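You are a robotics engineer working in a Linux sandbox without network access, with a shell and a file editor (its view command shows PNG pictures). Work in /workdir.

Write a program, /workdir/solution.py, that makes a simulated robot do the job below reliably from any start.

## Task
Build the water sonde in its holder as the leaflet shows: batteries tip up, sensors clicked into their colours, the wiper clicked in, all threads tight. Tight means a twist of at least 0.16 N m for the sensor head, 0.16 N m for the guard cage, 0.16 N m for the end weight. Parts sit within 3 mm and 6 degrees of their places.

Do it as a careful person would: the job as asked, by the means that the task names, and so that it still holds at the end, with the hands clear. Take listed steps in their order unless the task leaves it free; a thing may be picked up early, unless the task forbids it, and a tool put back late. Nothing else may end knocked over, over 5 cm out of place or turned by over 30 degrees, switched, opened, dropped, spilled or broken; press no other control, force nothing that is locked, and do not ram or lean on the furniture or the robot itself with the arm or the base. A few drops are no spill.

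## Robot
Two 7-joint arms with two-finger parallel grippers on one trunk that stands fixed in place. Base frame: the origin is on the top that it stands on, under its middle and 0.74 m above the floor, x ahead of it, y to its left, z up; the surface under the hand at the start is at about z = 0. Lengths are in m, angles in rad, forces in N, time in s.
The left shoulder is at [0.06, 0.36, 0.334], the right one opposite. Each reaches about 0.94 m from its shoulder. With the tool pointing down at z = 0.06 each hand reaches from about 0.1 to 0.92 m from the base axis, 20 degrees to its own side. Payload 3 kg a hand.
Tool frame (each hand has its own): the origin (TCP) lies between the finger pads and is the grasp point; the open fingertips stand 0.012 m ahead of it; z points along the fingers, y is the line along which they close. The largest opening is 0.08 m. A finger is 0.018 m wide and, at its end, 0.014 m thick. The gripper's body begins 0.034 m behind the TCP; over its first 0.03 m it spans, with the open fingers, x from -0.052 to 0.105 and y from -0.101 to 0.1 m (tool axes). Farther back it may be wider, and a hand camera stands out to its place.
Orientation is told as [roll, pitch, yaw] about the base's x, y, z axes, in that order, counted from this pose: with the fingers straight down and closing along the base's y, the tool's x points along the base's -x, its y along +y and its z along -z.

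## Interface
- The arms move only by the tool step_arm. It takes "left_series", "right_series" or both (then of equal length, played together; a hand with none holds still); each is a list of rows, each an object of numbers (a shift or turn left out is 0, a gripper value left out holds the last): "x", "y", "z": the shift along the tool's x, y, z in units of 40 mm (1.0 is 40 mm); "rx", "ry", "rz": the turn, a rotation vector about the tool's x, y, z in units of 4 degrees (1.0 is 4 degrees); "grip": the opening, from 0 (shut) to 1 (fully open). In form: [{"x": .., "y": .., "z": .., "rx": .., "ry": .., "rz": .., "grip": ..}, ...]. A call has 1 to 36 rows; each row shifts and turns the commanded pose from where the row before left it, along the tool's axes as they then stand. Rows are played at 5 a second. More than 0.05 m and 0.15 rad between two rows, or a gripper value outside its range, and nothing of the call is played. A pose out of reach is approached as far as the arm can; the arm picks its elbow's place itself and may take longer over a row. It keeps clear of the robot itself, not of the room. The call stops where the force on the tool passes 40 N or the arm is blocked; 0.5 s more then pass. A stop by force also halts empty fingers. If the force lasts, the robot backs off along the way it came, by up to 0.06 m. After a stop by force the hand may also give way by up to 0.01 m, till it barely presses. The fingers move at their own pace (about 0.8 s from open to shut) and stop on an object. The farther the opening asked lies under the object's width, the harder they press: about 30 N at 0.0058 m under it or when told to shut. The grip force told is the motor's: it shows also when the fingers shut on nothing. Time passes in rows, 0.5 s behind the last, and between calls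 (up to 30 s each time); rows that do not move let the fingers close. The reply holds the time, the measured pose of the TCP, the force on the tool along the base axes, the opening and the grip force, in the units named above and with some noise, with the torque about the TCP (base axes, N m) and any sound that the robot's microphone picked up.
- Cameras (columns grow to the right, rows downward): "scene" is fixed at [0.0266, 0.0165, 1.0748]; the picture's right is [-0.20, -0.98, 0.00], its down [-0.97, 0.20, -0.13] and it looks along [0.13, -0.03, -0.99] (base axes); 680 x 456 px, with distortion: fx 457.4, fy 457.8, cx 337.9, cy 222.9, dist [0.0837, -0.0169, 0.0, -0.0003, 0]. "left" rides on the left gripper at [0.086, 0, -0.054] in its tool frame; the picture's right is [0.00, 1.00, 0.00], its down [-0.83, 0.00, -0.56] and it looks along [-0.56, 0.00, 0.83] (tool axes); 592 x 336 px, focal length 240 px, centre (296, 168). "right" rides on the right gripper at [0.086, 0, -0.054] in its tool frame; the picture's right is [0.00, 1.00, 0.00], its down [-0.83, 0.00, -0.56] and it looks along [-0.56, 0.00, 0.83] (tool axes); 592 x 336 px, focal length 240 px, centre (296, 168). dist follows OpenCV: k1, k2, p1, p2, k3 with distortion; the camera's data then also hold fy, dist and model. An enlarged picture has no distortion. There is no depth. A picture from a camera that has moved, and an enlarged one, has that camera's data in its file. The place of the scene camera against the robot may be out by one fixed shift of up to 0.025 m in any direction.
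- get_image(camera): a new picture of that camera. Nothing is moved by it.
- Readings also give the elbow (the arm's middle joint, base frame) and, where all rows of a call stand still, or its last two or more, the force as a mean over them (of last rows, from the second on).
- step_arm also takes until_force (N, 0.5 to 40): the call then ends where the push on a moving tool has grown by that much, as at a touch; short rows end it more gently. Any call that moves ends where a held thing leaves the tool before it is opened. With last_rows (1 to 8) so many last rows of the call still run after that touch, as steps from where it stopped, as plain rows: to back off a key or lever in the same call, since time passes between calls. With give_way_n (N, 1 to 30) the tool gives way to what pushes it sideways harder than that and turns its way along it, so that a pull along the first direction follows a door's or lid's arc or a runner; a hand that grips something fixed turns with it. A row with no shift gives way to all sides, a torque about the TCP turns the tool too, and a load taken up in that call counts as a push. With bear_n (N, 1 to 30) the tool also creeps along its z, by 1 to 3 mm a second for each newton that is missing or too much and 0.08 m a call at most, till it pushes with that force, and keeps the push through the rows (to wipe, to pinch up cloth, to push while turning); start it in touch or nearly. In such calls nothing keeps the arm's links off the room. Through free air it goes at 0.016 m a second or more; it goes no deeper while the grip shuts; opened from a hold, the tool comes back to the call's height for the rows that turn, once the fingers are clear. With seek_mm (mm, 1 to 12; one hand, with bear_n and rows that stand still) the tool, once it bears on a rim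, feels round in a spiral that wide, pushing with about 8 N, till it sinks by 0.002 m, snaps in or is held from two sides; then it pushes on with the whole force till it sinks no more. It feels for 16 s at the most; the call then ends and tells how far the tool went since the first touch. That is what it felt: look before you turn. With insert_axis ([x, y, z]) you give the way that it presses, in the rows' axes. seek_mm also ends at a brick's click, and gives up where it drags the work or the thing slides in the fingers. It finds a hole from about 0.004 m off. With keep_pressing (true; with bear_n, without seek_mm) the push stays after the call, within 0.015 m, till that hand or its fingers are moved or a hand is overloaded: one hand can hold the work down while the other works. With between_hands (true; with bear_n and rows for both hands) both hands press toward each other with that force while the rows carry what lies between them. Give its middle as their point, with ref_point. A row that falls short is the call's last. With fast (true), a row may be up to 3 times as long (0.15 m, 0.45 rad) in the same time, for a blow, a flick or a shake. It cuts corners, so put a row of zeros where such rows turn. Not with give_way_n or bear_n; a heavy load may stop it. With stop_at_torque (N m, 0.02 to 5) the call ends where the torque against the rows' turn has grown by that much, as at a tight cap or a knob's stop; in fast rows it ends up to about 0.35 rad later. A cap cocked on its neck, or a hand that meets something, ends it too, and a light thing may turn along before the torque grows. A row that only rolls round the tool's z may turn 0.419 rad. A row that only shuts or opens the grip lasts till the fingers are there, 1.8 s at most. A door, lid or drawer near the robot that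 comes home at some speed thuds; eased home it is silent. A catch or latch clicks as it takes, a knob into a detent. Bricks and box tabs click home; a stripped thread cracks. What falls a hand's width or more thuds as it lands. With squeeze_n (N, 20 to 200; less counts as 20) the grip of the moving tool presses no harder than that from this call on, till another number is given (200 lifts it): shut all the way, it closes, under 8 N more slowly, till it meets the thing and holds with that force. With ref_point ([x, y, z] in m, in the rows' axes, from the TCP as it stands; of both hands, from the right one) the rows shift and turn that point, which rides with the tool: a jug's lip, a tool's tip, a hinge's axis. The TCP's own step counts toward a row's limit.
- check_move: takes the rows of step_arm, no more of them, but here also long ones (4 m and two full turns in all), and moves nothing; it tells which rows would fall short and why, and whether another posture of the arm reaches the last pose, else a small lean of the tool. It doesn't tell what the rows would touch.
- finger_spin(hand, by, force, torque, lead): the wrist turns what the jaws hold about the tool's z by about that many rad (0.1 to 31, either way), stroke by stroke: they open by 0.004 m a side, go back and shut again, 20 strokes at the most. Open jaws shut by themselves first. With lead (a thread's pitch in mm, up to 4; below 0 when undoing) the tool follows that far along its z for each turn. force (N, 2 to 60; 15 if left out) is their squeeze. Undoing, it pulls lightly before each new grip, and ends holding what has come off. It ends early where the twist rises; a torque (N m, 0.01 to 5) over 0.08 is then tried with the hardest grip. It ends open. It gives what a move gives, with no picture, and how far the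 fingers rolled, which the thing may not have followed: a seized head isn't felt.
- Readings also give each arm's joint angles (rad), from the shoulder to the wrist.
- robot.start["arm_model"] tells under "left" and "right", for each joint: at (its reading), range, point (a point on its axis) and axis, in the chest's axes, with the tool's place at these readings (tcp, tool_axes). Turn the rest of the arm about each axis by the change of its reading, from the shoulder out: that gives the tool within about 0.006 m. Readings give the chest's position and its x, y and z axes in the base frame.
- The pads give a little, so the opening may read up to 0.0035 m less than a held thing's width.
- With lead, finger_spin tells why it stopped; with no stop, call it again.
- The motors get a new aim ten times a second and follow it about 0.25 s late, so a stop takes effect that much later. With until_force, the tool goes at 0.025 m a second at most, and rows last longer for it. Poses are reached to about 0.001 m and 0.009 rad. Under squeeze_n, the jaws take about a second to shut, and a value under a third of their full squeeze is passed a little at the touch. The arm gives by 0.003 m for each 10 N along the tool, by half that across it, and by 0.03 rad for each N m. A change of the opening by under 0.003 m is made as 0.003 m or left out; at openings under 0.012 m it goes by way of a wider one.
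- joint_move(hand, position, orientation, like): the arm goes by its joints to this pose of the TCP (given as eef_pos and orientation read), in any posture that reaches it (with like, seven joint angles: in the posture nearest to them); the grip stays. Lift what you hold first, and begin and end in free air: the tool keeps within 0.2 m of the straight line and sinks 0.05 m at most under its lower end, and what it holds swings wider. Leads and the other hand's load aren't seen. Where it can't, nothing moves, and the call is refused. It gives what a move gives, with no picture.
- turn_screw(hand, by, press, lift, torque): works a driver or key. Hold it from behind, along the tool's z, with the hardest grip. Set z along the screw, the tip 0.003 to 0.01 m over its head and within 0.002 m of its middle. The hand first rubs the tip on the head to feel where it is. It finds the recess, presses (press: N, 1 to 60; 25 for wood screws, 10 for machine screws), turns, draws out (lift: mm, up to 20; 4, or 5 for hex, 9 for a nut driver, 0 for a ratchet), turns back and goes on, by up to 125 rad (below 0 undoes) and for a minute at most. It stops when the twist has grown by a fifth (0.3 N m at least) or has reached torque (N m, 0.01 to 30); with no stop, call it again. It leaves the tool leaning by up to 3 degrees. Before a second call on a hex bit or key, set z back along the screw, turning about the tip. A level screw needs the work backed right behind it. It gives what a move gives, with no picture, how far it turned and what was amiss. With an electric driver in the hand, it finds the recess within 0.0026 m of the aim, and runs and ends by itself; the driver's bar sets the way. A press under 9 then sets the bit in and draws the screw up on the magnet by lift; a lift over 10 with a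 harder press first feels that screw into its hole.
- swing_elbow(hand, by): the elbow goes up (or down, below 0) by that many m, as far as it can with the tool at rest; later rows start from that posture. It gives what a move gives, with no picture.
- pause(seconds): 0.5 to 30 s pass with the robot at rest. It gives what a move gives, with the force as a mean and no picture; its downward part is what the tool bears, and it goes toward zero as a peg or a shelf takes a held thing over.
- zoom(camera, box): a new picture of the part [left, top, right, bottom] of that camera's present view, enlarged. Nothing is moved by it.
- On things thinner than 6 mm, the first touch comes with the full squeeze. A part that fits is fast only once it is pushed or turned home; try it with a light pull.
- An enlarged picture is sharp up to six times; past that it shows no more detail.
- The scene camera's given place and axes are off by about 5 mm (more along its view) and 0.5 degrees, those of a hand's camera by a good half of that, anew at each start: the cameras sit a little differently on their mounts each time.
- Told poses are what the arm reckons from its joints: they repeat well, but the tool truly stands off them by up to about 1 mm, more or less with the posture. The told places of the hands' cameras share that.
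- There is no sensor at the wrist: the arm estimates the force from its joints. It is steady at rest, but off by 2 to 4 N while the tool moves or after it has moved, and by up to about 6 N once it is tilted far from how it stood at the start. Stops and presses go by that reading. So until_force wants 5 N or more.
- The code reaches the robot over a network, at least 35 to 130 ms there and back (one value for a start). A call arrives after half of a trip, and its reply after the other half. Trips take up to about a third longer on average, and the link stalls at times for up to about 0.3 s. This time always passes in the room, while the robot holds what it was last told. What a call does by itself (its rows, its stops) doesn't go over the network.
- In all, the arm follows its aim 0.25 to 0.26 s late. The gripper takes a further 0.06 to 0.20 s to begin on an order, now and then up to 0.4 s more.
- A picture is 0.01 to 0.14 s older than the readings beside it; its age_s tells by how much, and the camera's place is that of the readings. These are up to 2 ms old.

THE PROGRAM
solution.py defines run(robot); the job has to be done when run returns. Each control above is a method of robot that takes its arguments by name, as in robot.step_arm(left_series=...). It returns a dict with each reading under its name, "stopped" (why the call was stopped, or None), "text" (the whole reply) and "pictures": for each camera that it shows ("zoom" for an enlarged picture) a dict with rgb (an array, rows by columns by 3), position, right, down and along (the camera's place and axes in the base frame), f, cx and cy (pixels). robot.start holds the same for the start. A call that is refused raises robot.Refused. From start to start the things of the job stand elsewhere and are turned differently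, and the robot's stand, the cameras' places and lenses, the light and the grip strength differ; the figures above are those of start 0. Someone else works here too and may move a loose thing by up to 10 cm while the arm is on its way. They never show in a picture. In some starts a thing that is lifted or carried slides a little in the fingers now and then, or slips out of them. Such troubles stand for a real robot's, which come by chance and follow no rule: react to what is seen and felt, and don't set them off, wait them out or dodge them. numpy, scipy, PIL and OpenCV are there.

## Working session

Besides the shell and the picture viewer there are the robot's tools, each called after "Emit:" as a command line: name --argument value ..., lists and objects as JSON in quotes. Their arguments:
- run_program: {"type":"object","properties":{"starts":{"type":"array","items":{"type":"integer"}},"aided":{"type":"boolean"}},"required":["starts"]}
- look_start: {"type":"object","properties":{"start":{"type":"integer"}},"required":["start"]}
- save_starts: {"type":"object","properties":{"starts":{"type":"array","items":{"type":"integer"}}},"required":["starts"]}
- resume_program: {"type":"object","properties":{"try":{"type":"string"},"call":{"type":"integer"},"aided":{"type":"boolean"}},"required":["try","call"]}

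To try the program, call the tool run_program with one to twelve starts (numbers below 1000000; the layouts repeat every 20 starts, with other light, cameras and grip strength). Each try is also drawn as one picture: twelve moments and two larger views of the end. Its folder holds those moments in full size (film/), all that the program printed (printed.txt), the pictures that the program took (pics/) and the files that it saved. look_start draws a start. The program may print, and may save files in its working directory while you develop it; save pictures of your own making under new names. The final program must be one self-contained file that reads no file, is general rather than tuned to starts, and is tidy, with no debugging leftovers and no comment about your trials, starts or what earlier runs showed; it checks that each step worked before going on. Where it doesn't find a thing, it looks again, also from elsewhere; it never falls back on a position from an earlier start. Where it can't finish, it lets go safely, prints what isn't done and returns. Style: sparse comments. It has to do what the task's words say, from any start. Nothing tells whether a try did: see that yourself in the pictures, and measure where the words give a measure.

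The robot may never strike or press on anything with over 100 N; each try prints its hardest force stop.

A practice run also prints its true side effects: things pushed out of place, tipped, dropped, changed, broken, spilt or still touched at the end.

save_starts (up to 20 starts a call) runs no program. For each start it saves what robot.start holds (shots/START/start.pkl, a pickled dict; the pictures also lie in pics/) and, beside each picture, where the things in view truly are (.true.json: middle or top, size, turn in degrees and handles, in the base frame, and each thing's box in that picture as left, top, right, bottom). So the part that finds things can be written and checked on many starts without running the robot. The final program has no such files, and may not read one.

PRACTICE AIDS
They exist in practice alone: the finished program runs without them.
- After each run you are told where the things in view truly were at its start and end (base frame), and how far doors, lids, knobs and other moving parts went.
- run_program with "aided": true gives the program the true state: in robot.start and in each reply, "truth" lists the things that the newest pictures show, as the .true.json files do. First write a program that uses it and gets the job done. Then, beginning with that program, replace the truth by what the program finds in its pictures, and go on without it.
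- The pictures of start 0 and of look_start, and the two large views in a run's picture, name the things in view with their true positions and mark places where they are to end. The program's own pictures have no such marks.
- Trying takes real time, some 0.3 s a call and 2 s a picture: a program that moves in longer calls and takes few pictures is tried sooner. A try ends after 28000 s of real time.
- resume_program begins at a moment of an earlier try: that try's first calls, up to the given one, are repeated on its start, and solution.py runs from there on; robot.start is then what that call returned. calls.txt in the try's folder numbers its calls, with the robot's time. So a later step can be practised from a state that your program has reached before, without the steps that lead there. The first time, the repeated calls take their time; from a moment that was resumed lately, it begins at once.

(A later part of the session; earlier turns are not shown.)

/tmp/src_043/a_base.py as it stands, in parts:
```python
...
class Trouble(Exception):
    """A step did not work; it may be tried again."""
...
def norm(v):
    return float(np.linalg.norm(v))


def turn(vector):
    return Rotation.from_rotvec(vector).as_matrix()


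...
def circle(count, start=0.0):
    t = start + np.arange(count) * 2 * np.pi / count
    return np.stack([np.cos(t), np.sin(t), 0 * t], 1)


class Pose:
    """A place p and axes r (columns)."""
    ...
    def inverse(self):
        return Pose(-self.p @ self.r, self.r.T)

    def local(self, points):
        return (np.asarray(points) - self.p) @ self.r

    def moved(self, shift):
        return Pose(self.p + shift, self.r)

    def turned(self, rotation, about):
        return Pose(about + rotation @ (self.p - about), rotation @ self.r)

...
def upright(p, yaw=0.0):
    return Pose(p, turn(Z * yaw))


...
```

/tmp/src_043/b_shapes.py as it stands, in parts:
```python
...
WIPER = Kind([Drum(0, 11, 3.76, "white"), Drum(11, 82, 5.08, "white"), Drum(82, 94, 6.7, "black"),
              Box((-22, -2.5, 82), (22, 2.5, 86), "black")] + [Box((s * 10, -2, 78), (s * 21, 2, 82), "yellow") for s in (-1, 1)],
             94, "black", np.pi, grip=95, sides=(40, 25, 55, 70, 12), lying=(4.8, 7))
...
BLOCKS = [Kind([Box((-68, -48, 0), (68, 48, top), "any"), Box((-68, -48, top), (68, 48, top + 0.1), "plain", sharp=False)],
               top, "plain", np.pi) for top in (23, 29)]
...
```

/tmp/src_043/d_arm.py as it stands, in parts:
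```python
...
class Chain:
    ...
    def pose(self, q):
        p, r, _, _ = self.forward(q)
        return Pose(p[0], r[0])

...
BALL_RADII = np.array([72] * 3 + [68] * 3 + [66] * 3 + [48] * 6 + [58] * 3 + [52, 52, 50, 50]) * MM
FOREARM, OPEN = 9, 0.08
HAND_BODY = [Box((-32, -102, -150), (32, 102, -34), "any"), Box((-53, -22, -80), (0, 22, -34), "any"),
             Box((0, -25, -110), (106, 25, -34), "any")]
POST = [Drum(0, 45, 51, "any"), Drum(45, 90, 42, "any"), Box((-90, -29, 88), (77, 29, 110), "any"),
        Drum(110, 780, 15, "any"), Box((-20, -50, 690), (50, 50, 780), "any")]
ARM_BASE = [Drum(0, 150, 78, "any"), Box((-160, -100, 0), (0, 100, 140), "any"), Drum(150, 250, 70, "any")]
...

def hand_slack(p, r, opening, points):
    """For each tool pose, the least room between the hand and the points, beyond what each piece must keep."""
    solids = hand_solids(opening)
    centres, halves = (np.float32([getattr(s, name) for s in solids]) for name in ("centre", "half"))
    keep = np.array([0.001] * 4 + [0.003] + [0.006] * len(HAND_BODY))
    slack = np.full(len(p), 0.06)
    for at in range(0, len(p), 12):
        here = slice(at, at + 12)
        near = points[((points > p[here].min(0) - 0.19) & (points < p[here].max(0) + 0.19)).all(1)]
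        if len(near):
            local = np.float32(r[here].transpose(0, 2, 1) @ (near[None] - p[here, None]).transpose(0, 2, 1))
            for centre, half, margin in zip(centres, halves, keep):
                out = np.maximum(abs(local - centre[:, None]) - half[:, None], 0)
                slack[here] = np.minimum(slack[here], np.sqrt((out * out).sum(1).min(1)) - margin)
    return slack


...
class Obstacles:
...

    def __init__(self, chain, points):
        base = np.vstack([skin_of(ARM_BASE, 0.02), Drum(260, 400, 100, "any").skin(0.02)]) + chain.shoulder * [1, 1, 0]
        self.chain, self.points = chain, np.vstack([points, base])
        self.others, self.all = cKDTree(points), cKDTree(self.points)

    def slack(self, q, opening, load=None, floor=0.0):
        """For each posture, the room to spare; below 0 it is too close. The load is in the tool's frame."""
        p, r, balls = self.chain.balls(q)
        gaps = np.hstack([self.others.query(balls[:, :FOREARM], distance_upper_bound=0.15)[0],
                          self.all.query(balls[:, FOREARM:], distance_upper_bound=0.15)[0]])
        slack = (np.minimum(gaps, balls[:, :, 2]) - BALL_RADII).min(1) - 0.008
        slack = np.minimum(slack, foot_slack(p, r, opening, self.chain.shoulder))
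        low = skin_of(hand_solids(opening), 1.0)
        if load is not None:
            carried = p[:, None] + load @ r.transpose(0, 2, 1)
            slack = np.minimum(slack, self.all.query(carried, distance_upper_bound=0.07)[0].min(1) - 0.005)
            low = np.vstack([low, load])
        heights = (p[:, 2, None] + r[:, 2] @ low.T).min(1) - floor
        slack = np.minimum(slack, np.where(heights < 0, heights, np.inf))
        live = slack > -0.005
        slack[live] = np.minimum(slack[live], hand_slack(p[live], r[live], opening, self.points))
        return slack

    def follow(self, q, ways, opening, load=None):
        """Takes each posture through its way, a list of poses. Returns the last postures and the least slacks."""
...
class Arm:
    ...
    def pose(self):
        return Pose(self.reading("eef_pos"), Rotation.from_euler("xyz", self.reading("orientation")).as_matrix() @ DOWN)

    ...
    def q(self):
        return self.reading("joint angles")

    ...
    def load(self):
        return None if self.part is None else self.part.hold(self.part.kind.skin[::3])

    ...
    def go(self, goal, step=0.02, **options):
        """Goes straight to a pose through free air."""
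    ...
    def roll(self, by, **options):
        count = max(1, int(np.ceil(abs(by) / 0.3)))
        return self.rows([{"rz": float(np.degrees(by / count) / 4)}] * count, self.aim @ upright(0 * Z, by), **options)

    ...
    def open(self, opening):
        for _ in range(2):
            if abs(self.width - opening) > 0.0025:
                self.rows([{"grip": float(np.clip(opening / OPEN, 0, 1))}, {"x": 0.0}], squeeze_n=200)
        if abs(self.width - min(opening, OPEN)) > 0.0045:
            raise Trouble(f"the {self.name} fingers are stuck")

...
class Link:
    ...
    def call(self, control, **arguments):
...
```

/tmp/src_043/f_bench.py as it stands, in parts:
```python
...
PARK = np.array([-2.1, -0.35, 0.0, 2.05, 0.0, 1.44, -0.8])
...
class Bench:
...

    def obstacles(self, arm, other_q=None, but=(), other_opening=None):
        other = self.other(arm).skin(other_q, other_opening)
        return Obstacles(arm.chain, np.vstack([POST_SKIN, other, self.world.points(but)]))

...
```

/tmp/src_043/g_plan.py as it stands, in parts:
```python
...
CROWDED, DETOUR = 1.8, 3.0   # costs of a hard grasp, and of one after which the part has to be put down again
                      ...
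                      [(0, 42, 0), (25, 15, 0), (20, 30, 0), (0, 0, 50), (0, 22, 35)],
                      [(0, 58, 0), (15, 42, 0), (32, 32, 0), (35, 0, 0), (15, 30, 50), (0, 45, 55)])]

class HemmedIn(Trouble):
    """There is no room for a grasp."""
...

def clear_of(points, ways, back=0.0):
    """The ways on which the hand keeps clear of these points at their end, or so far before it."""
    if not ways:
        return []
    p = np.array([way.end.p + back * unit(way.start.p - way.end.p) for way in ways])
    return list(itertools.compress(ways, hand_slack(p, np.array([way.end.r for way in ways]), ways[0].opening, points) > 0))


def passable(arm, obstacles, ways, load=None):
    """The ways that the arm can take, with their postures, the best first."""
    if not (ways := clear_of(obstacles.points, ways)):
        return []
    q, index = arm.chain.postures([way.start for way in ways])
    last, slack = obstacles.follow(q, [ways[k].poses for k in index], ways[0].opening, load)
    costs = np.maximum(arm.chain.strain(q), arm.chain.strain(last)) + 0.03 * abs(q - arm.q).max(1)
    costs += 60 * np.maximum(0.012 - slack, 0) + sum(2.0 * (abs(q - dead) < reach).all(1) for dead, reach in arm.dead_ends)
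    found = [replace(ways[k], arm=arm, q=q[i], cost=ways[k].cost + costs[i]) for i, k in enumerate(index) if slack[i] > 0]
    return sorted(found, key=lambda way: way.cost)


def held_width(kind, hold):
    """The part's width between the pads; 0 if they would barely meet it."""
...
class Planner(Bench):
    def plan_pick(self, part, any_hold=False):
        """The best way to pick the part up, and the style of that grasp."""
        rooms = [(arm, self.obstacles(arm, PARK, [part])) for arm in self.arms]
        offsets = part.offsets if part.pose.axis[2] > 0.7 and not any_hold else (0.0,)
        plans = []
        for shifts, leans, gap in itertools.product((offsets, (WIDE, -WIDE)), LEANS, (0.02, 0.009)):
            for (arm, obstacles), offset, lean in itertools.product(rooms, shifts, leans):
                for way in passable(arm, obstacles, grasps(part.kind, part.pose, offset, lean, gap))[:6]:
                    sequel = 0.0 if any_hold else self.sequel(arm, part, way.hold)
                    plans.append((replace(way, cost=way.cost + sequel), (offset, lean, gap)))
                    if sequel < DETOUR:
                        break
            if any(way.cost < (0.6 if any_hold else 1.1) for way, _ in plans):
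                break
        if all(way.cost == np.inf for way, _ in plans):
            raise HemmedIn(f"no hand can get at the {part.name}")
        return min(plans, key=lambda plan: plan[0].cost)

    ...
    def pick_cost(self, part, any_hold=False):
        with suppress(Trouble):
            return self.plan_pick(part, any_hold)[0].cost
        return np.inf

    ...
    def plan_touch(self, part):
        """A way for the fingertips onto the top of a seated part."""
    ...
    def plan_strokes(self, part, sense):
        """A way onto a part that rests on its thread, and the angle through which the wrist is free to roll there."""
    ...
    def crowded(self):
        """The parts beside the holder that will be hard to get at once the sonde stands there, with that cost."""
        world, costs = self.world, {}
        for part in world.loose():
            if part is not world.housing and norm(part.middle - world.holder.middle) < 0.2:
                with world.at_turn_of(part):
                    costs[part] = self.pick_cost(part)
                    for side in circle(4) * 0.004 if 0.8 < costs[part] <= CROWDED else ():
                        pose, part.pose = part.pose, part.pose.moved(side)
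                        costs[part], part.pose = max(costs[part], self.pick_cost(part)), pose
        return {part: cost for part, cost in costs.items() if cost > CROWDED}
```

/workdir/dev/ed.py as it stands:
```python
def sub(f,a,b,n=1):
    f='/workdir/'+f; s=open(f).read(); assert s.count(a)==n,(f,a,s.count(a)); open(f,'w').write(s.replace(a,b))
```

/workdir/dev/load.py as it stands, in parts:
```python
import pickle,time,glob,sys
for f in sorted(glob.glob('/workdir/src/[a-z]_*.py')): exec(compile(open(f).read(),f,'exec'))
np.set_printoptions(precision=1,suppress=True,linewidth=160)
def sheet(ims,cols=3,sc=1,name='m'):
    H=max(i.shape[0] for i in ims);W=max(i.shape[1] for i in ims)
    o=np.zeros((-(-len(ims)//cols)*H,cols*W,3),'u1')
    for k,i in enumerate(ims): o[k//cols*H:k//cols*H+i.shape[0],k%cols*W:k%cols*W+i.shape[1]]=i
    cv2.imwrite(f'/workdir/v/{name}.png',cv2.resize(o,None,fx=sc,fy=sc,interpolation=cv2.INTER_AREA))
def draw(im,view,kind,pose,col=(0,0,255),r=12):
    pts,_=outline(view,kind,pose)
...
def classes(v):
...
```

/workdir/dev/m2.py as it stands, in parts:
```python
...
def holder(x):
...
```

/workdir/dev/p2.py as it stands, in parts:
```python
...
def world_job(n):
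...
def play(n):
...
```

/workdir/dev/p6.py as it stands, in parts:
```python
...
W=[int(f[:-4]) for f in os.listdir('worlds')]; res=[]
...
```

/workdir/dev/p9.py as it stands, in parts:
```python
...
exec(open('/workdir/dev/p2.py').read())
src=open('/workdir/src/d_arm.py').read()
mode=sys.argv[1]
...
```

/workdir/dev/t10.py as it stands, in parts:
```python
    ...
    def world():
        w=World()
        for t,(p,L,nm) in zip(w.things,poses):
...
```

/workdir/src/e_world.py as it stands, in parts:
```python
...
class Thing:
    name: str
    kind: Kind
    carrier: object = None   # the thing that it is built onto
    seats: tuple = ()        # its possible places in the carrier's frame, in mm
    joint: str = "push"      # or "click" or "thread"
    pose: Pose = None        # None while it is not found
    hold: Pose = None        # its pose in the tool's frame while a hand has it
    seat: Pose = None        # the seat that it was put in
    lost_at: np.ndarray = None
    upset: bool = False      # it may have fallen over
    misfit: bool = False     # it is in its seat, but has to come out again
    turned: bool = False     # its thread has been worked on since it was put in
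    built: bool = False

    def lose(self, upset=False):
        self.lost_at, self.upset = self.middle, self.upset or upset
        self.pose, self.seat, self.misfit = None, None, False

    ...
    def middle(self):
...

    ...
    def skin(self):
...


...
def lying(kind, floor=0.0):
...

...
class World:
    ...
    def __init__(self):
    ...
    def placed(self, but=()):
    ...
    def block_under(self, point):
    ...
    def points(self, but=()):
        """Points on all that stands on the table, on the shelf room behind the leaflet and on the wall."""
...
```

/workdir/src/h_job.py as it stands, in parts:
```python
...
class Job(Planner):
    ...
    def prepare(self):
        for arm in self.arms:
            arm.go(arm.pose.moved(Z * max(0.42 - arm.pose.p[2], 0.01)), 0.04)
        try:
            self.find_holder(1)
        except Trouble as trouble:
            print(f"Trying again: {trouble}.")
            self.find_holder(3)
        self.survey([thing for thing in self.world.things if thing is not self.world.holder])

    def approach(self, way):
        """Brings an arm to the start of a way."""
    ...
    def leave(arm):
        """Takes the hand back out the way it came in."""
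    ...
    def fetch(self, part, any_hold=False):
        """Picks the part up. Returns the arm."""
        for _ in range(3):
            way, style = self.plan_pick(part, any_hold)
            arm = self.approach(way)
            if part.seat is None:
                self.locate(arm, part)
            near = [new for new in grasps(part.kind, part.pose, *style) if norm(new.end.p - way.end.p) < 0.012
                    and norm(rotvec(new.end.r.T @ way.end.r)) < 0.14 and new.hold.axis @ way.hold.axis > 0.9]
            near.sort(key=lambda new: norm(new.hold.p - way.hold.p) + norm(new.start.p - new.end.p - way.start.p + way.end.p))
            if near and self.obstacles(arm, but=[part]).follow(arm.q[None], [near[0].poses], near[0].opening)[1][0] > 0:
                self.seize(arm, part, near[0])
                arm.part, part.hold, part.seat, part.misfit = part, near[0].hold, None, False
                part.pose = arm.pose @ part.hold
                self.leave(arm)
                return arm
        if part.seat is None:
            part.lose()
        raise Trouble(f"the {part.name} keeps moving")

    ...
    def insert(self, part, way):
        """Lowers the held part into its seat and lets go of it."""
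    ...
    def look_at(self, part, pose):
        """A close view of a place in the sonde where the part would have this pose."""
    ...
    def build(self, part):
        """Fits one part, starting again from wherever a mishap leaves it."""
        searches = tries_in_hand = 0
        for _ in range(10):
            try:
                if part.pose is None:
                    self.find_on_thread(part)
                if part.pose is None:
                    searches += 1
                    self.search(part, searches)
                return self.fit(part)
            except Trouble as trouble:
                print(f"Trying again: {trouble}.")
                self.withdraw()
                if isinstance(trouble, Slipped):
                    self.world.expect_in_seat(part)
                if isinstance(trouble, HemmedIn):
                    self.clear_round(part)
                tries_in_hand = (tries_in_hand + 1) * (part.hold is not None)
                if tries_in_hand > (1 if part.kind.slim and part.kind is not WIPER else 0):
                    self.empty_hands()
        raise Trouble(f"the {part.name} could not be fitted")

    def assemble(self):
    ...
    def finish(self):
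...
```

```bash
cd /workdir && python3 - <<'EOF'
import sys; sys.path.insert(0,'dev')
from ed import sub
sub('src/d_arm.py','FOREARM, OPEN = 9, 0.08\n','FOREARM, OPEN = 9, 0.08\nMARGIN, LEAST_MARGIN = 0.006, 0.001      # round the body of a hand\n')
sub('src/d_arm.py','def hand_slack(p, r, opening, points):','def hand_slack(p, r, opening, points, margin):')
sub('src/d_arm.py','[0.003] + [0.006] * len(HAND_BODY))','[0.003] + [margin] * len(HAND_BODY))')
sub('src/d_arm.py','for centre, half, margin in zip(centres, halves, keep):','for centre, half, kept in zip(centres, halves, keep):')
sub('src/d_arm.py','.sum(1).min(1)) - margin)','.sum(1).min(1)) - kept)')
sub('src/d_arm.py','def __init__(self, chain, points):','def __init__(self, chain, points, margin):')
sub('src/d_arm.py','self.chain, self.points = chain, np.vstack([points, base])','self.chain, self.points, self.margin = chain, np.vstack([points, base]), margin')
sub('src/d_arm.py','hand_slack(p[live], r[live], opening, self.points))','hand_slack(p[live], r[live], opening, self.points, self.margin))')
sub('src/f_bench.py','but=(), other_opening=None):','but=(), other_opening=None, margin=MARGIN):')
sub('src/f_bench.py','self.world.points(but)]))','self.world.points(but)]), margin)')
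sub('src/e_world.py','''    lost_at: np.ndarray = None
''','''    margin: float = MARGIN   # for the hand that picks it up
    lost_at: np.ndarray = None
''')
sub('src/g_plan.py','def clear_of(points, ways, back=0.0):','def clear_of(points, ways, back=0.0, margin=MARGIN):')
sub('src/g_plan.py','''    return list(itertools.compress(ways, hand_slack(p, np.array([way.end.r for way in ways]), ways[0].opening, points) > 0))''',
'''    r = np.array([way.end.r for way in ways])
    return list(itertools.compress(ways, hand_slack(p, r, ways[0].opening, points, margin) > 0))''')
sub('src/g_plan.py','clear_of(obstacles.points, ways)):','clear_of(obstacles.points, ways, margin=obstacles.margin)):')
sub('src/g_plan.py','rooms = [(arm, self.obstacles(arm, PARK, [part])) for arm in self.arms]','rooms = [(arm, self.obstacles(arm, PARK, [part], margin=part.margin)) for arm in self.arms]')
sub('src/g_plan.py','(15, 30, 50), (0, 45, 55)])]','(15, 30, 50), (0, 45, 55)],\n                      [(20, 0, 0), (30, 0, 0), (30, 12, 0), (20, 8, 0), (8, 8, 0), (8, 28, 0)])]')
sub('src/g_plan.py','''                    for side in circle(4) * 0.004 if 0.8 < costs[part] <= CROWDED else ():
                        pose, part.pose = part.pose, part.pose.moved(side)
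''','''                    for side, yaw in zip(circle(4) * 0.004, (0.09, 0.09, -0.09, -0.09)) if 0.8 < costs[part] <= CROWDED else ():
                        pose, part.pose = part.pose, part.pose.turned(turn(Z * yaw), part.middle).moved(side)
''')
sub('src/h_job.py','''            if near and self.obstacles(arm, but=[part]).follow(arm.q[None], [near[0].poses], near[0].opening)[1][0] > 0:''',
'''            obstacles = self.obstacles(arm, but=[part], margin=part.margin)
            if near and obstacles.follow(arm.q[None], [near[0].poses], near[0].opening)[1][0] > 0:''')
sub('src/h_job.py','''        if part.seat is None:
            part.lose()
        raise Trouble(f"the {part.name} keeps moving")''','''        raise HemmedIn(f"no grasp of the {part.name} stays free")''')
sub('src/h_job.py','''                if isinstance(trouble, HemmedIn):
''','''                if isinstance(trouble, HemmedIn):
                    part.margin = LEAST_MARGIN
''')
EOF
grep -n "hand_slack\|Obstacles(" src/*.py | cut -c1-150
cat > dev/p10.py <<'EOF'
# crowded() on the surveyed worlds of recorded runs
__name__='x'
exec(open('/workdir/dev/p2.py').read())
for run in sorted(glob.glob('/workdir/runs/'+sys.argv[1])):
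    n=int(run.split('start')[1])%20; F,J=world_job(n); t0=time.process_time()
    for t,(p,l,*_) in zip(J.world.things,pickle.load(open(run+'/world.pkl','rb'))[0]):
        t.pose=None if p is None else Pose(*p)
        if t.name=='block': t.kind=BLOCKS[int(l>.025)]
    C=J.crowded(); print(run[-8:],{p.name:(round(float(c),1),round(float(J.pick_cost(p,True)),1)) for p,c in C.items()},f'cpu {time.process_time()-t0:.0f}',flush=True)
EOF
(python3 dev/p10.py '037*' > /tmp/a.txt 2>&1 &); python3 dev/p10.py '045*'; sleep 10; cat /tmp/a.txt
```

```text
src/d_arm.py:112:def hand_slack(p, r, opening, points, margin):
src/d_arm.py:161:        slack[live] = np.minimum(slack[live], hand_slack(p[live], r[live], opening, self.points, self.margin))
src/f_bench.py:51:        return Obstacles(arm.chain, np.vstack([POST_SKIN, other, self.world.points(but)]), margin)
src/g_plan.py:44:    return list(itertools.compress(ways, hand_slack(p, r, ways[0].opening, points, margin) > 0))
start400 {'guard cage': (inf, 0.4)} cpu 14
start401 {} cpu 2
start402 {'end weight': (1.8, 1.8)} cpu 118
start403 {} cpu 33
start404 {} cpu 6
start405 {} cpu 2
start406 {} cpu 15
start407 {'guard cage': (1.8, 0.5), 'wiper': (3.9, inf)} cpu 10
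start408 {'wiper': (2.0, 0.6)} cpu 20
start410 {} cpu 3
start415 {} cpu 17
start419 {} cpu 18
start111 {} cpu 72
start201 {} cpu 2
start205 {} cpu 2
start209 {} cpu 5
start212 {} cpu 3
start213 {} cpu 22
start214 {} cpu 2
start216 {} cpu 7
start217 {'wiper': (3.2, 1.3)} cpu 6
start218 {} cpu 22
start220 {'guard cage': (2.2, 0.4)} cpu 6
start231 {} cpu 85
```

```bash
cd /workdir && head -c 1500 dev/p4.py; echo ------; head -c 1500 dev/p5.py; echo -----; head -c 1200 dev/p6.py; cat > /tmp/q3.py <<'EOF'
__name__='x'
exec(open('/workdir/dev/p2.py').read())
from scipy.spatial import cKDTree
rows={}
for n in range(20):
    F,J=world_job(n); W=J.world; h=W.holder.pose.p
    for t in W.parts+W.blocks:
        if t in W.blocks or not W.block_under(t.middle):
            d=min(cKDTree(o.skin[:,:2]).query(t.skin[:,:2])[0].min() for o in W.things if o is not t and o.pose is not None and not (o in W.parts and W.block_under(o.middle)))
            rows.setdefault(t.name,[]).append([*(t.middle-h)[:2],*t.middle[:2],d,W.leaflet.pose.p[0]-t.skin[:,0].max()])
for k,v in rows.items():
    v=np.array(v)*1e3; print(k,'rel',v[:,:2].min(0),v[:,:2].max(0),'abs',v[:,2:4].min(0),v[:,2:4].max(0),'gap',np.sort(v[:,4])[:3],'leaf',np.sort(v[:,5])[:3])
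EOF
python3 /tmp/q3.py
```

```text
# where do the grasps of one part fail
src=open('dev/p2.py').read().split("if __name__")[0]; exec(src)
n,name=int(sys.argv[1]),sys.argv[2]
F,J=world_job(n)
for t in J.world.things: print(t.name, np.round(t.middle*1e3), end='; ')
print()
for part in [p for p in J.world.parts if p.name==name][-1 if len(sys.argv)<4 else int(sys.argv[3]):][:1]:
  with J.world.at_turn_of(part):
    print(part.middle, part.pose.axis)
    for arm in J.arms:
        ob=J.obstacles(arm,PARK,[part])
        for leans in LEANS:
          for lean in leans:
           for gap,off in itertools.product((.02,),(0,.007,-.007)):
            W=grasps(part.kind,part.pose,off,lean,gap)
            if not W: continue
            p=np.array([w.end.p for w in W]); r=np.array([w.end.r for w in W])
            fs=foot_slack(p,r,W[0].opening,arm.chain.shoulder); hs=hand_slack(p,r,W[0].opening,ob.points)
            k=np.minimum(fs,hs).argmax()
            P=passable(arm,ob,W)
            if min(fs[k],hs[k])>-.002 or P: print(arm.name,lean,off,len(W),'foot %.1f hand %.1f'%(fs[k]*1e3,hs[k]*1e3),np.round(W[k].end.p*1e3),len(P),P and round(P[0].cost,2))
------
src=open('dev/p2.py').read().split("if __name__")[0]; exec(src)
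import collections
n,name=int(sys.argv[1]),sys.argv[2]
F,J=world_job(n)
part=[p for p in J.world.parts if p.name==name][-1]
with J.world.at_turn_of(part):
    for arm in J.arms:
        ob=J.obstacles(arm,PARK,[part]); res=[]
        for lean in sum(LEANS,[]):
          for off in (0,.007,-.007):
            W=grasps(part.kind,part.pose,off,lean,.02)
            if not W: continue
            p=np.array([w.end.p for w in W]); r=np.array([w.end.r for w in W])
            hs=hand_slack(p,r,W[0].opening,ob.points); W=[w for w,h in zip(W,hs) if h>-.006]
            if not W: continue
            q,ix=arm.chain.postures([w.start for w in W])
            for qq,k in zip(q,ix):
                w=W[k]; Q=[];ok=True
                for P in w.poses:
                    qq,s=arm.chain.solve([P],qq,5); Q.append(qq[0]); ok&=s[0]
                if not ok: continue
                Q=np.array(Q); p,r,balls=arm.chain.balls(Q)
                g=np.hstack([ob.others.query(balls[:,:FOREARM])[0],ob.all.query(balls[:,FOREARM:])[0]])-BALL_RADII-.008
                fl=(p[:,2,None]+r[:,2]@skin_of(hand_solids(w.opening),1.).T).min(); hs=hand_slack(p,r,w.opening,ob.points)
                res.append((min(g.min(),hs.min(),fl if fl<0 else 1),lean,off,round(np.degrees(np.arctan2(-w.end.r[1,0],-w.end.r[0,0]))),'ball',np.unravel_index(g.argmin(),g.shape)[1].item(),round(g.min()*1e3,1),'hand',np.round(hs*1e3,1),'floor',round(fl*1e3,1)))
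     -----
# Monte Carlo: parts displaced by the person (mode m) or dropped against something (mode d)
src=open('dev/p2.py').read().split("if __name__")[0]; exec(src)
import os
mode,seed,count=sys.argv[1],int(sys.argv[2]),int(sys.argv[3]); rng=np.random.default_rng(seed)
W=[int(f[:-4]) for f in os.listdir('worlds')]; res=[]
for it in range(count):
    n=rng.choice(W); F,J=world_job(n); w=J.world
    cand=[p for p in w.parts if mode=='d' and p.kind is not WEIGHT or not w.block_under(p.middle)]
    part=cand[rng.integers(len(cand))]
    with w.at_turn_of(part):
        pts={t.name:t.skin for t in w.placed([part])}; pts['post']=POST_SKIN
        for a in J.arms: pts['base'+a.name[0]]=skin_of(ARM_BASE[:2],.01)+a.chain.shoulder*[1,1,0]
        T={k:cKDTree(v) for k,v in pts.items()}; gap=lambda P:min((t.query(P(part.kind.skin[::2]))[0].min(),k) for k,t in T.items())
        inside=lambda P:any(w.covers(b,P(part.kind.skin[::5])).any() for b in w.blocks+[w.holder])
        for _ in range(500):
            sh=circle(1,rng.uniform(0,7))[0]*rng.uniform(.03,.1 if mode=='m' else .15)
            P=part.pose.moved(sh) if mode=='m' else upright(part.middle*[1,1,0]+sh,rng.uniform(0,7))@lying(part.kind)[0]
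 battery housing rel [-201.4  -97.6] [128.7 434. ] abs [108.4 -90.2] [499.6 327.8] gap [ 6.6 22.1 24.6] leaf [26.9 53.  53.9]
battery rel [-266.4 -100. ] [232.5 447.5] abs [  98.9 -165.9] [613.3 556.3] gap [15.6 19.3 20.2] leaf [-36.3  -3.1  -0.4]
sensor head rel [-201.5 -137. ] [139.3 228.6] abs [ 106.3 -220. ] [519.6 227.7] gap [21.7 25.3 30.3] leaf [ 31.4 128.9 145.3]
wiper rel [-233.6 -435.2] [148.   41.8] abs [ 138.3 -535.7] [528.2  70. ] gap [ 9.  23.6 32.9] leaf [27.7 30.9 44.8]
guard cage rel [-259.  -442.4] [129.1 158.6] abs [ 121.2 -514.8] [509.  157.7] gap [0.3 0.6 0.9] leaf [32.1 36.2 37. ]
end weight rel [-183.2 -460.4] [158.5 115.1] abs [ 107.9 -410.3] [538.8 115.6] gap [19.3 32.3 32.8] leaf [30.  35.1 54.8]
block rel [-130.3 -330.9] [118.2 321.7] abs [ 180.7 -468.7] [498.3 448.3] gap [ 2.2 20.2 21.4] leaf [32.9 40.9 48. ]
```

```bash
cd /workdir && tail -n +14 dev/p6.py; cat > dev/p11.py <<'EOF'
# Monte Carlo: fresh random layouts in the manner of the 20 known ones, played through with the kinematic stand-in
__name__='x'
exec(open('/workdir/dev/p2.py').read())
_wj=world_job
RANGE={'battery housing':(-.1,.43),'battery':(-.1,.45),'sensor head':(-.14,.23),'wiper':(-.44,.05),'guard cage':(-.44,.16),'end weight':(-.46,.12)}
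def world_job(seed):
    rng=np.random.default_rng(seed); F,J=_wj(seed%20); w=J.world; h=w.holder.pose.p
    loose=w.loose()
    for p in loose: p.old,p.pose=p.pose,None
    fixed=[POST[0].skin(.01)]+[ARM_BASE[0].skin(.01)+a.chain.shoulder*[1,1,0] for a in J.arms]
    for p in sorted(loose,key=lambda p:-p.kind.size):
        T=cKDTree(np.vstack(fixed+[t.skin for t in w.placed()])[:,:2])
        while True:
            m=np.array([rng.uniform(max(.105,h[0]-.26),h[0]+.2),h[1]+rng.uniform(*RANGE[p.name]),0])
            P=upright(m,rng.uniform(0,7))@p.old.moved(-p.old(p.kind.middle)*[1,1,0]); s=P(p.kind.skin)
            if T.query(s[:,:2])[0].min()>.02 and w.leaflet.pose.local(s*[1,1,0])[:,0].max()<-.025 and abs(s[:,1]).max()<.6 and min(norm((m-a.chain.shoulder)[:2]) for a in J.arms)>.108+p.kind.size*.0: break
        p.pose=P
    return F,J
_pick=Planner.plan_pick
def pick(self,part,any_hold=False):
    try: return _pick(self,part,any_hold)
    except HemmedIn:
        if sys._getframe(1).f_code.co_name!='play' or part.margin==LEAST_MARGIN: raise
        part.margin=LEAST_MARGIN; print('  tight',part.name,np.round(part.middle*1e3),end=' ')
        return _pick(self,part,any_hold)
Planner.plan_pick=pick
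for n in range(int(sys.argv[1]),int(sys.argv[2])): play(n)
EOF
timeout 560 python3 dev/p11.py 1000 1002 | cut -c1-420
```

```text
        inside=lambda P:any(w.covers(b,P(part.kind.skin[::5])).any() for b in w.blocks+[w.holder])
        for _ in range(500):
            sh=circle(1,rng.uniform(0,7))[0]*rng.uniform(.03,.1 if mode=='m' else .15)
            P=part.pose.moved(sh) if mode=='m' else upright(part.middle*[1,1,0]+sh,rng.uniform(0,7))@lying(part.kind)[0]
            g,k=gap(P)
            if not inside(P) and P.p[0]>.05 and (g>.012 if mode=='m' else g>.003 and (it%2 or g<.006)): break
        else: continue
        part.pose=P; t=time.time(); c=J.pick_cost(part); res.append(c)
        if c==np.inf:
            nb=[o.name for o in w.loose() if o is not part and norm(o.middle-part.middle)<.14]
            keep=[(o,o.pose) for o in w.loose() if o is not part and norm(o.middle-part.middle)<.14]
            for o,_ in keep: o.pose=None
            c2=J.pick_cost(part) if keep else c
            for o,p in keep: o.pose=p
            print(n,part.name,np.round(part.middle*1e3),'yaw',round(np.degrees(np.arctan2(P.axis[1],P.axis[0]))),'near',k,round(g*1e3),'cleared',len(nb),round(c2,1),f'{time.time()-t:.0f}s',flush=True)
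res=np.array(res); print(mode,len(res),'inf',(res==np.inf).sum(),'detour',((res>=3)&(res<np.inf)).sum())
1000 {} bat:r0.2/0.0 dry:r0.0/0.0 bat:r0.5/0.5 bat:l1.2(0, 22, 0)/0.8 bat:l0.5/0.5 bat:r0.7/0.5 sen:r0.0/0.0 r5.3 red:l0.6/-0.1 yel:l0.2/-0.1 gre:l-0.0/-0.0 whi:l0.3/0.3 wip:l3.5(0, 45, -55)>z0.22,0.3/0.4 gua:l0.8>z0.30,0.3/0.0 r5.3 end:l1.7(0, 12, 0)/0.6 l5.3 sim 436s cpu 154
1001 {} bat:r0.2/0.0 dry:r0.0/0.0 bat:r0.8/0.5 bat:r0.5/0.5 bat:l1.4(0, 12, 0)/0.8 bat:r0.6/0.5 sen:l0.2/0.0 l5.3 red:l0.5/-0.2 yel:l0.4/0.1 gre:l0.0/-0.0 whi:l0.2/0.1 wip:r2.9(0, 45, -55)>z0.22,0.1/0.5 gua:r0.5>z0.21,0.3/0.0 l5.3 end:r0.7/0.5 r5.3 sim 427s cpu 60
```

```bash
cd /workdir && export OMP_NUM_THREADS=1 OPENBLAS_NUM_THREADS=1 && (python3 dev/p11.py 1002 1032 > /tmp/mc1.txt 2>&1 & python3 dev/p11.py 1032 1062 > /tmp/mc2.txt 2>&1; wait); echo done
```

```text
Still running in the background as job /tmp/bash_jobs.1000/679a43accf13 (pid 15782).
```

```bash
sleep 570; cat /tmp/mc1.txt /tmp/mc2.txt | wc -l; grep -h '!!\|tight\|Error' /tmp/mc1.txt /tmp/mc2.txt | cut -c1-100,200-520
```

```text
44
  tight guard cage [158. 268.  29.] 1005 {} bat:l0.8(0, 22, 0)/0.1 dry:l0.2/0.2 bat:l0.6/0.6 bat:r0.re:r-0.0/-0.1 whi:r0.2/0.1 wip:r0.9>z0.22,0.5/0.5 !!wip:r0.9>z0.22,0.5/0.5 guard cage: no hand can get at the guard cage sim 303s cpu 58
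  tight sensor head [113.   8.  29.] 1006 {} bat:r0.4/0.0 dry:r0.0/0.0 bat:l0.7/0.5 bat:r2.2(0, -22,/0.0 whi:l0.2/0.1 wip:l1.0(0, -12, 0)>z0.30,0.2/0.4 gua:r1.1>z0.30,0.3/0.0 l5.3 end:l0.9/0.6 l5.3 sim 415s cpu 64
1017 {} bat:l0.2/0.0 dry:r0.2/0.0 bat:r0.5/0.5 bat:l0.6/0.5 !!bat:l0.6/0.5 battery: the right arm fi
1020 {} bat:r0.2/0.0 dry:r0.0/0.0 bat:r0.6/0.5 bat:l0.6/0.5 bat:r0.7/0.5 bat:r0.9/0.9 sen:r0.0/0.0 r,0.5/0.5 guard cage: the left arm finds no way sim 322s cpu 18
  tight wiper [ 136. -246.    6.] 1023 {} bat:l0.2/0.0 dry:r0.2/0.0 bat:r1.4(0, -22, 0)/0.8 bat:r0.62/-0.0 gre:l0.2/-0.1 whi:l0.2/0.1 wip:l3.6(0, 45, 55)>z0.22,0.2/0.4 gua:r0.5>z0.30,0.3/0.0 l5.3 end:r1.0(0, 12, 0)/0.6 r5.3 sim 433s cpu 147
  tight battery [149. 294.  25.] 1033 {} bat:r0.6/0.3 dry:r0.2/0.2 bat:r0.6/0.6 bat:l1.2/0.5 bat:r1.
  tight battery [167. 379.  25.] 1037 {} bat:l0.1/0.0 dry:r0.2/0.0 bat:r0.6/0.5 bat:r0.6/0.5 bat:r0.
1049 {} bat:l0.2/0.0 dry:r0.2/0.0 bat:r0.9(0, -12, 0)/0.6 bat:l0.6/0.5 bat:r0.6/0.5 bat:r0.5/0.5 sen: the hands find no room to pass the wiper sim 297s cpu 19
```

```bash
sleep 200; cat /tmp/mc1.txt /tmp/mc2.txt | wc -l; grep -h '!!\|Error' /tmp/mc1.txt /tmp/mc2.txt | sed 's/\(^.\{0,40\} 10[0-9][0-9]\|^10[0-9][0-9]\).*!!/\1 !!/' | cut -c1-220; echo; grep -h tight /tmp/mc1.txt /tmp/mc2.txt | grep -v '!!' | cut -c1-60
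```

```text
60
  tight guard cage [158. 268.  29.] 1005 !!wip:r0.9>z0.22,0.5/0.5 guard cage: no hand can get at the guard cage sim 303s cpu 58
1017 !!bat:l0.6/0.5 battery: the right arm finds no way sim 102s cpu 46
1020 !!wip:l0.9>z0.21,0.5/0.5 guard cage: the left arm finds no way sim 322s cpu 18
1026 !!gua:l0.9>z0.22,0.5/0.0 r5.3 end weight: the left arm finds no way sim 398s cpu 30
1028 !! battery housing: the left arm finds no way sim 0s cpu 6
  tight battery [149. 294.  25.] 1033 !!bat:r1.9(0, -22, 0)/1.3 battery: no hand can get at the battery sim 131s cpu 211
  tight battery [167. 379.  25.] 1037 !!bat:r0.5/0.5 battery: no hand can get at the battery sim 109s cpu 27
1049 !!wip:r2.4(0, 22, -35) wiper: the hands find no room to pass the wiper sim 297s cpu 19
  tight battery [166. 317.  25.] 1060 !!bat:r0.5/0.5 battery: no hand can get at the battery sim 103s cpu 72

  tight sensor head [113.   8.  29.] 1006 {} bat:r0.4/0.0 dr
  tight wiper [ 136. -246.    6.] 1023 {} bat:l0.2/0.0 dry:r
```

```bash
cd /workdir && cat > dev/p12.py <<'EOF'
# the real job logic on random layouts, with sight and touch stubbed out
src=open('/workdir/dev/p11.py').read().split('_pick=Planner')[0]; exec(src)
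import types,io,contextlib
G={}
def _close(self,squeeze=200): G['F'].rd[self.name+'_width']=G['w']; self.link.call('pause',seconds=1)
Arm.close=_close
_seize=Job.seize
def seize(self,arm,part,way): G['w']=held_width(part.kind,way.hold); _seize(self,arm,part,way)
Job.seize=seize
Job.locate=lambda *a:None
Arm.look=lambda *a:types.SimpleNamespace(screens=[])
fit_held=lambda v,k,t,g,*a:g
Job.lower=lambda self,arm,part,way:arm.go(way.end) or True
def touch(self,part):
    arm=self.approach(w:=self.plan_touch(part)); arm.go(w.end); self.leave(arm); part.pose=part.carrier.pose@part.seat; return 0
Job.touch_top=touch
def screw(self,part):
    w,sw=self.plan_strokes(part,1); arm=self.approach(w); arm.go(w.end); arm.roll(sw/2); self.leave(arm)
    if sw<2: print('sweep',round(sw,1))
Job.screw=screw
def insp(self):
    h=self.world.head; self.look_at(h,h.pose); h.pose=h.pose@upright(0*Z,G['n']); h.seat=h.carrier.pose.inverse()@h.pose
Job.inspect_head=insp
Job.align_wiper=lambda self:self.look_at(self.world.wiper,self.world.wiper.pose)
_lose=Thing.lose
def lose(self,upset=False): self.true=self.pose; _lose(self,upset)
Thing.lose=lose
def search_(self,part,n):
    if n>2: raise SystemError(f'stuck {part.name} {np.round(part.true(part.kind.middle)*1e3)} axis {part.true.axis}')
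    part.pose=part.true
Job.search=search_; Job.find_on_thread=lambda *a:None
_pd=Job.put_down
def pd(self,way): print('moved',way.arm.part.name+'.'); _pd(self,way)
Job.put_down=pd
def full(n):
    F,J=world_job(n); G.update(F=F,n=n); t0=time.process_time(); o=io.StringIO(); end='OK'
    with contextlib.redirect_stdout(o):
        try: J.assemble(); J.finish()
        except (Trouble,SystemError) as e: end=f'FAIL {e}'
    print(n,end,f'cpu {time.process_time()-t0:.0f}',o.getvalue().replace('Trying again: ','').replace('\n',' ')[:330],flush=True)
if sys.argv[1:]:
    for a in sys.argv[1:]:
        for n in (range(*map(int,a.split('-'))) if '-' in a else [int(a)]): full(n)
EOF
cat > /tmp/q4.py <<'EOF'
__name__='x'
exec(open('/workdir/dev/p2.py').read())
rows={}
for n in range(20):
    F,J=world_job(n)
    for t in J.world.loose(): rows.setdefault(t.name,[]).append((min(norm((t.middle-a.chain.shoulder)[:2]) for a in J.arms),norm(t.middle[:2])))
for k,v in rows.items(): v=np.array(v)*1e3; print(k,'foot',np.sort(v[:,0])[:5],'post',np.sort(v[:,1])[:4])
EOF
export OMP_NUM_THREADS=1 OPENBLAS_NUM_THREADS=1; python3 /tmp/q4.py; (python3 dev/p12.py 1017 1020 1005 > /tmp/a.txt 2>&1 &); timeout 540 python3 dev/p12.py 1026 1028 1049 1037; cat /tmp/a.txt
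```

```text
sensor head foot [178.  210.7 238.  247.8 275.2] post [165.5 172.8 181.7 193.5]
battery housing foot [146.5 208.  308.2 319.9 335.3] post [190.1 203.6 246.7 253.6]
guard cage foot [174.5 177.4 207.6 227.8 267.6] post [133.6 156.7 264.7 280.1]
end weight foot [152.9 209.9 218.3 220.6 229.8] post [117.  221.4 235.  266. ]
battery foot [112.9 122.7 150.7 169.1 178.8] post [155.5 172.6 205.  206.5]
wiper foot [142.8 163.6 215.6 229.4 229.9] post [144.5 220.  265.2 286. ]
1026 OK cpu 39 the left arm finds no way. 
1028 OK cpu 77 the left arm finds no way. 
1049 FAIL stuck wiper [ 551. -305.    3.] axis [0.9 0.4 0. ] cpu 24 the hands find no room to pass the wiper. moved wiper. no hand can get at the wiper. no hand can get at the wiper. no hand can get at the wiper. 
1037 FAIL stuck battery [167. 379.  25.] axis [0. 0. 1.] cpu 37 no hand can get at the battery. no hand can get at the battery. no hand can get at the battery. 
1017 OK cpu 84 the right arm finds no way. 
1020 OK cpu 22 the left arm finds no way. the left arm finds no way. 
1005 FAIL stuck guard cage [158. 268.  29.] axis [0.7 0.8 0. ] cpu 58 no hand can get at the guard cage. no hand can get at the guard cage. no hand can get at the guard cage. 
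```

```bash
cd /workdir && cat > dev/p13.py <<'EOF'
# a battery close to an arm's foot, all bearings
__name__='x'
exec(open('/workdir/dev/p2.py').read())
n=int(sys.argv[1]); F,J=world_job(n); W=J.world; b=W.batteries[0]
for t in W.parts+W.blocks:
    if t is not b: t.pose=None
b.margin=LEAST_MARGIN
for d in map(float,sys.argv[2:]):
    out=[]
    for a in range(-75,76,25):
        b.pose=Pose(np.array([.06+d*np.cos(np.radians(a)),.36+d*np.sin(np.radians(a)),0]))
        try: w,s=J.plan_pick(b,True); out.append(f'{a}:{w.arm.name[0]}{w.cost:.1f}{s[1][1]:+d}/{s[0]*1e3:.0f}')
        except HemmedIn: out.append(f'{a}:NO')
    print(d,*out,flush=True)
EOF
export OMP_NUM_THREADS=1 OPENBLAS_NUM_THREADS=1; (timeout 550 python3 dev/p13.py 6 0.110 0.113 0.117 > /tmp/a.txt 2>&1 &); timeout 550 python3 dev/p13.py 6 0.122 0.13 0.145; sleep 30; cat /tmp/a.txt
```

```text
0.122 -75:r2.0-32/7 -50:r1.6-42/0 -25:r1.5-42/0 0:r1.4-42/0 25:l2.0+58/0 50:l2.0+58/0 75:l1.9+58/0
0.13 -75:r1.4-32/0 -50:r1.1-42/0 -25:r1.0-42/0 0:r0.9-42/0 25:l1.5+58/0 50:l1.5+58/0 75:l1.4+58/0
0.145 -75:r0.8-32/0 -50:r0.7-32/0 -25:r0.7-32/0 0:r0.7-32/0 25:r1.1-42/0 50:l1.2+58/0 75:l1.2+58/0
0.11 -75:NO -50:r2.5-42/7 -25:r2.4-42/7 0:r2.2-42/7 25:NO 50:NO 75:NO
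0.113 -75:l2.6+58/0 -50:r2.2-42/7 -25:r2.1-42/7 0:r2.0-42/7 25:l2.6+58/0 50:l2.6+58/0 75:l2.5+58/0
0.117 -75:l2.3+58/0 -50:r2.0-42/0 -25:r1.9-42/0 0:r1.7-42/0 25:l2.3+58/0 50:l2.3+58/0 75:l2.3+58/0
```

```bash
cd /workdir && python3 - <<'EOF'
import sys; sys.path.insert(0,'dev')
from ed import sub
sub('dev/p11.py',">.108+p.kind.size*.0: break",">.104+np.linalg.norm((s-m)[:,:2],axis=1).max()*(.8 if p.kind is WIPER else 1): break")
EOF
export OMP_NUM_THREADS=1 OPENBLAS_NUM_THREADS=1 && (python3 dev/p12.py 2000-2025 > /tmp/mc1.txt 2>&1 & python3 dev/p12.py 2025-2050 > /tmp/mc2.txt 2>&1; wait); echo done
```

```text
Still running in the background as job /tmp/bash_jobs.1000/6f1947360147 (pid 16399).
```

```bash
sleep 560; cat /tmp/mc1.txt /tmp/mc2.txt | wc -l
```

```text
45
```

```bash
cat /tmp/mc1.txt /tmp/mc2.txt | wc -l; grep -c ' OK ' /tmp/mc1.txt /tmp/mc2.txt; cat /tmp/mc1.txt /tmp/mc2.txt | grep -v 'OK cpu [0-9]* *$' | cut -c1-300
```

```text
50
/tmp/mc1.txt:19
/tmp/mc2.txt:21
2000 OK cpu 55 moved guard cage. 
2002 FAIL stuck wiper [497. 456.   3.] axis [-0.8 -0.5  0. ] cpu 153 moved wiper. no hand can get at the wiper. no hand can get at the wiper. no hand can get at the wiper. 
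2004 FAIL stuck wiper [567. 358.   3.] axis [-0.7 -0.7  0. ] cpu 34 moved wiper. no hand can get at the wiper. no hand can get at the wiper. no hand can get at the wiper. 
2006 FAIL stuck wiper [444. 245.   3.] axis [0.9 0.4 0. ] cpu 24 moved wiper. no hand can get at the wiper. no hand can get at the wiper. no hand can get at the wiper. 
2007 FAIL stuck wiper [544.  41.   6.] axis [-0.  1.  0.] cpu 41 no hand can get at the wiper. no hand can get at the wiper. no hand can get at the wiper. 
2008 FAIL stuck wiper [426. 407.   3.] axis [-0.8 -0.6  0. ] cpu 224 moved wiper. no hand can get at the wiper. no hand can get at the wiper. no hand can get at the wiper. 
2020 OK cpu 183 the right arm finds no way. the right arm finds no way. moved battery housing. 
2021 FAIL stuck wiper [550. 399.   3.] axis [1.  0.1 0. ] cpu 26 moved wiper. no hand can get at the wiper. no hand can get at the wiper. no hand can get at the wiper. 
2030 OK cpu 37 moved end weight. 
2035 FAIL stuck wiper [492. 310.   3.] axis [-0.4 -0.9  0. ] cpu 30 moved wiper. no hand can get at the wiper. no hand can get at the wiper. no hand can get at the wiper. 
2036 OK cpu 48 moved battery. 
2047 FAIL stuck wiper [ 481. -142.    3.] axis [ 0.6 -0.8  0. ] cpu 89 moved wiper. no hand can get at the wiper. no hand can get at the wiper. no hand can get at the wiper. 
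2048 FAIL stuck wiper [444. 444.   3.] axis [0.9 0.5 0. ] cpu 332 no hand can get at the battery. moved guard cage. moved wiper. no hand can get at the wiper. no hand can get at the wiper. no hand can get at the wiper. 
2049 FAIL stuck wiper [ 550. -303.    3.] axis [1.  0.2 0. ] cpu 57 moved wiper. no hand can get at the wiper. no hand can get at the wiper. no hand can get at the wiper. 
```

```bash
cd /workdir && python3 - <<'EOF'
import sys; sys.path.insert(0,'dev')
from ed import sub
sub('dev/p12.py',"def pd(self,way): print('moved',way.arm.part.name+'.'); _pd(self,way)","def pd(self,way):\n    p=way.arm.part; print('moved',p.name+'.'); _pd(self,way); p.pose=p.pose.moved(Z*.003)")
EOF
cat > dev/p14.py <<'EOF'
# a lying part near the leaflet's foot
__name__='x'
exec(open('/workdir/dev/p2.py').read())
if len(sys.argv)>3: exec(sys.argv[3])
F,J=world_job(7); W=J.world; b=getattr(W,sys.argv[1]); b=b[0] if type(b) is list else b
for t in W.parts+W.blocks:
    if t is not b: t.pose=None
b.margin=LEAST_MARGIN; foot=upright(W.leaflet.pose.p,W.leaflet.pose.yaw)
for gap in map(float,sys.argv[2].split(',')):
    out=[]
    for a in (0,15,30,50,180,195,210):
        P=upright(0*Z,np.radians(a))@lying(b.kind)[0]; s=P(b.kind.skin)
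        b.pose=foot@P.moved(np.array([-gap/1e3-s[:,0].max(),.1,0]))
        try: w,s=J.plan_pick(b,True); out.append(f'{a}:{w.arm.name[0]}{w.cost:.1f}{s[1]}{s[0]*1e3:.0f}'.replace(' ',''))
        except HemmedIn: out.append(f'{a}:NO')
    print(gap,*out,flush=True)
EOF
export OMP_NUM_THREADS=1 OPENBLAS_NUM_THREADS=1; (timeout 560 python3 dev/p12.py 2004 2006 2021 2035 2047 2049 2002 > /tmp/a.txt 2>&1 &); timeout 500 python3 dev/p14.py wiper 10,20,27,35,45,60; sleep 120; cat /tmp/a.txt
```

```text
10.0 0:l2.5(0,45,-55)0 15:l1.8(0,0,50)0 30:l1.0(0,0,50)0 50:l0.5(0,-12,0)0 180:r2.4(0,45,55)0 195:r2.1(0,45,55)0 210:l1.6(0,0,50)0
20.0 0:l2.1(0,45,-55)0 15:l1.6(0,0,50)0 30:l0.9(0,0,25)0 50:l0.3(0,0,0)0 180:r2.0(0,45,55)0 195:r2.0(0,45,55)0 210:l1.4(0,0,50)0
27.0 0:l2.1(0,45,-55)0 15:l1.2(0,0,50)0 30:l0.7(0,0,25)0 50:l0.1(0,0,0)0 180:r2.0(0,45,55)0 195:l1.9(0,0,50)0 210:l1.4(0,0,50)0
35.0 0:l2.1(0,45,-55)0 15:l1.0(0,0,50)0 30:l0.6(0,0,25)0 50:l0.1(0,0,0)0 180:r2.0(0,45,55)0 195:l1.4(0,0,50)0 210:l1.4(0,0,50)0
45.0 0:l1.9(0,0,50)0 15:l1.0(0,0,50)0 30:l0.3(0,0,0)0 50:l0.1(0,0,0)0 180:r1.8(0,-22,-35)0 195:l1.4(0,0,50)0 210:r1.1(0,32,0)0
60.0 0:r1.2(0,22,-35)0 15:l0.4(0,0,0)0 30:l0.1(0,0,0)0 50:l0.1(0,0,0)0 180:r1.1(0,-22,-35)0 195:r1.1(0,22,35)0 210:r0.5(0,12,0)0
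2004 OK cpu 40 moved wiper. 
2006 OK cpu 26 moved wiper. 
2021 OK cpu 27 moved wiper. 
2035 OK cpu 42 moved wiper. 
```

```bash
cd /workdir && cat > /tmp/q5.py <<'EOF'
__name__='x'
exec(open('/workdir/dev/p11.py').read().split('_pick=Planner')[0])
F,J=world_job(2007); W=J.world
for t in W.things: print(t.name,np.round(t.middle*1e3),end='; ')
print('leaf',W.leaflet.pose.p*1e3,np.degrees(W.leaflet.pose.yaw)); w=W.wiper; print(w.pose.p*1e3,w.pose.axis)
for m in (MARGIN,LEAST_MARGIN):
    w.margin=m; print('now',m,J.pick_cost(w,True))
    keep=[(p,p.pose) for p in W.loose() if p is not w]
    for p,_ in keep: p.pose=None
    print('alone',m,J.pick_cost(w,True))
    for p,q in keep: p.pose=q
EOF
OMP_NUM_THREADS=1 python3 /tmp/q5.py; cat /tmp/a.txt
```

```text
leaflet [640.  82. 132.]; holder [380.  49.  10.]; block [491. 304.  12.]; block [ 323. -187.   14.]; sensor head [249. 191.  29.]; battery housing [223. 305.  37.]; guard cage [ 469. -101.   29.]; end weight [ 428. -306.   10.]; drying capsule [481. 259.  36.]; red sensor [ 296. -142.   32.]; yellow sensor [ 350. -187.   36.]; green sensor [ 296. -186.   40.]; white sensor [ 350. -141.   44.]; battery [488. 432.  25.]; battery [478.  83.  25.]; battery [147. 153.  25.]; battery [236.  37.  25.]; wiper [544.  41.   6.]; leaf [592.  80.   0.] 2.578310078088705
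[545.5  -6.4   4.8] [-0.  1.  0.]
now 0.006 inf
alone 0.006 2.044859221274245
now 0.001 inf
alone 0.001 2.044859221274245
2004 OK cpu 40 moved wiper. 
2006 OK cpu 26 moved wiper. 
2021 OK cpu 27 moved wiper. 
2035 OK cpu 42 moved wiper. 
```

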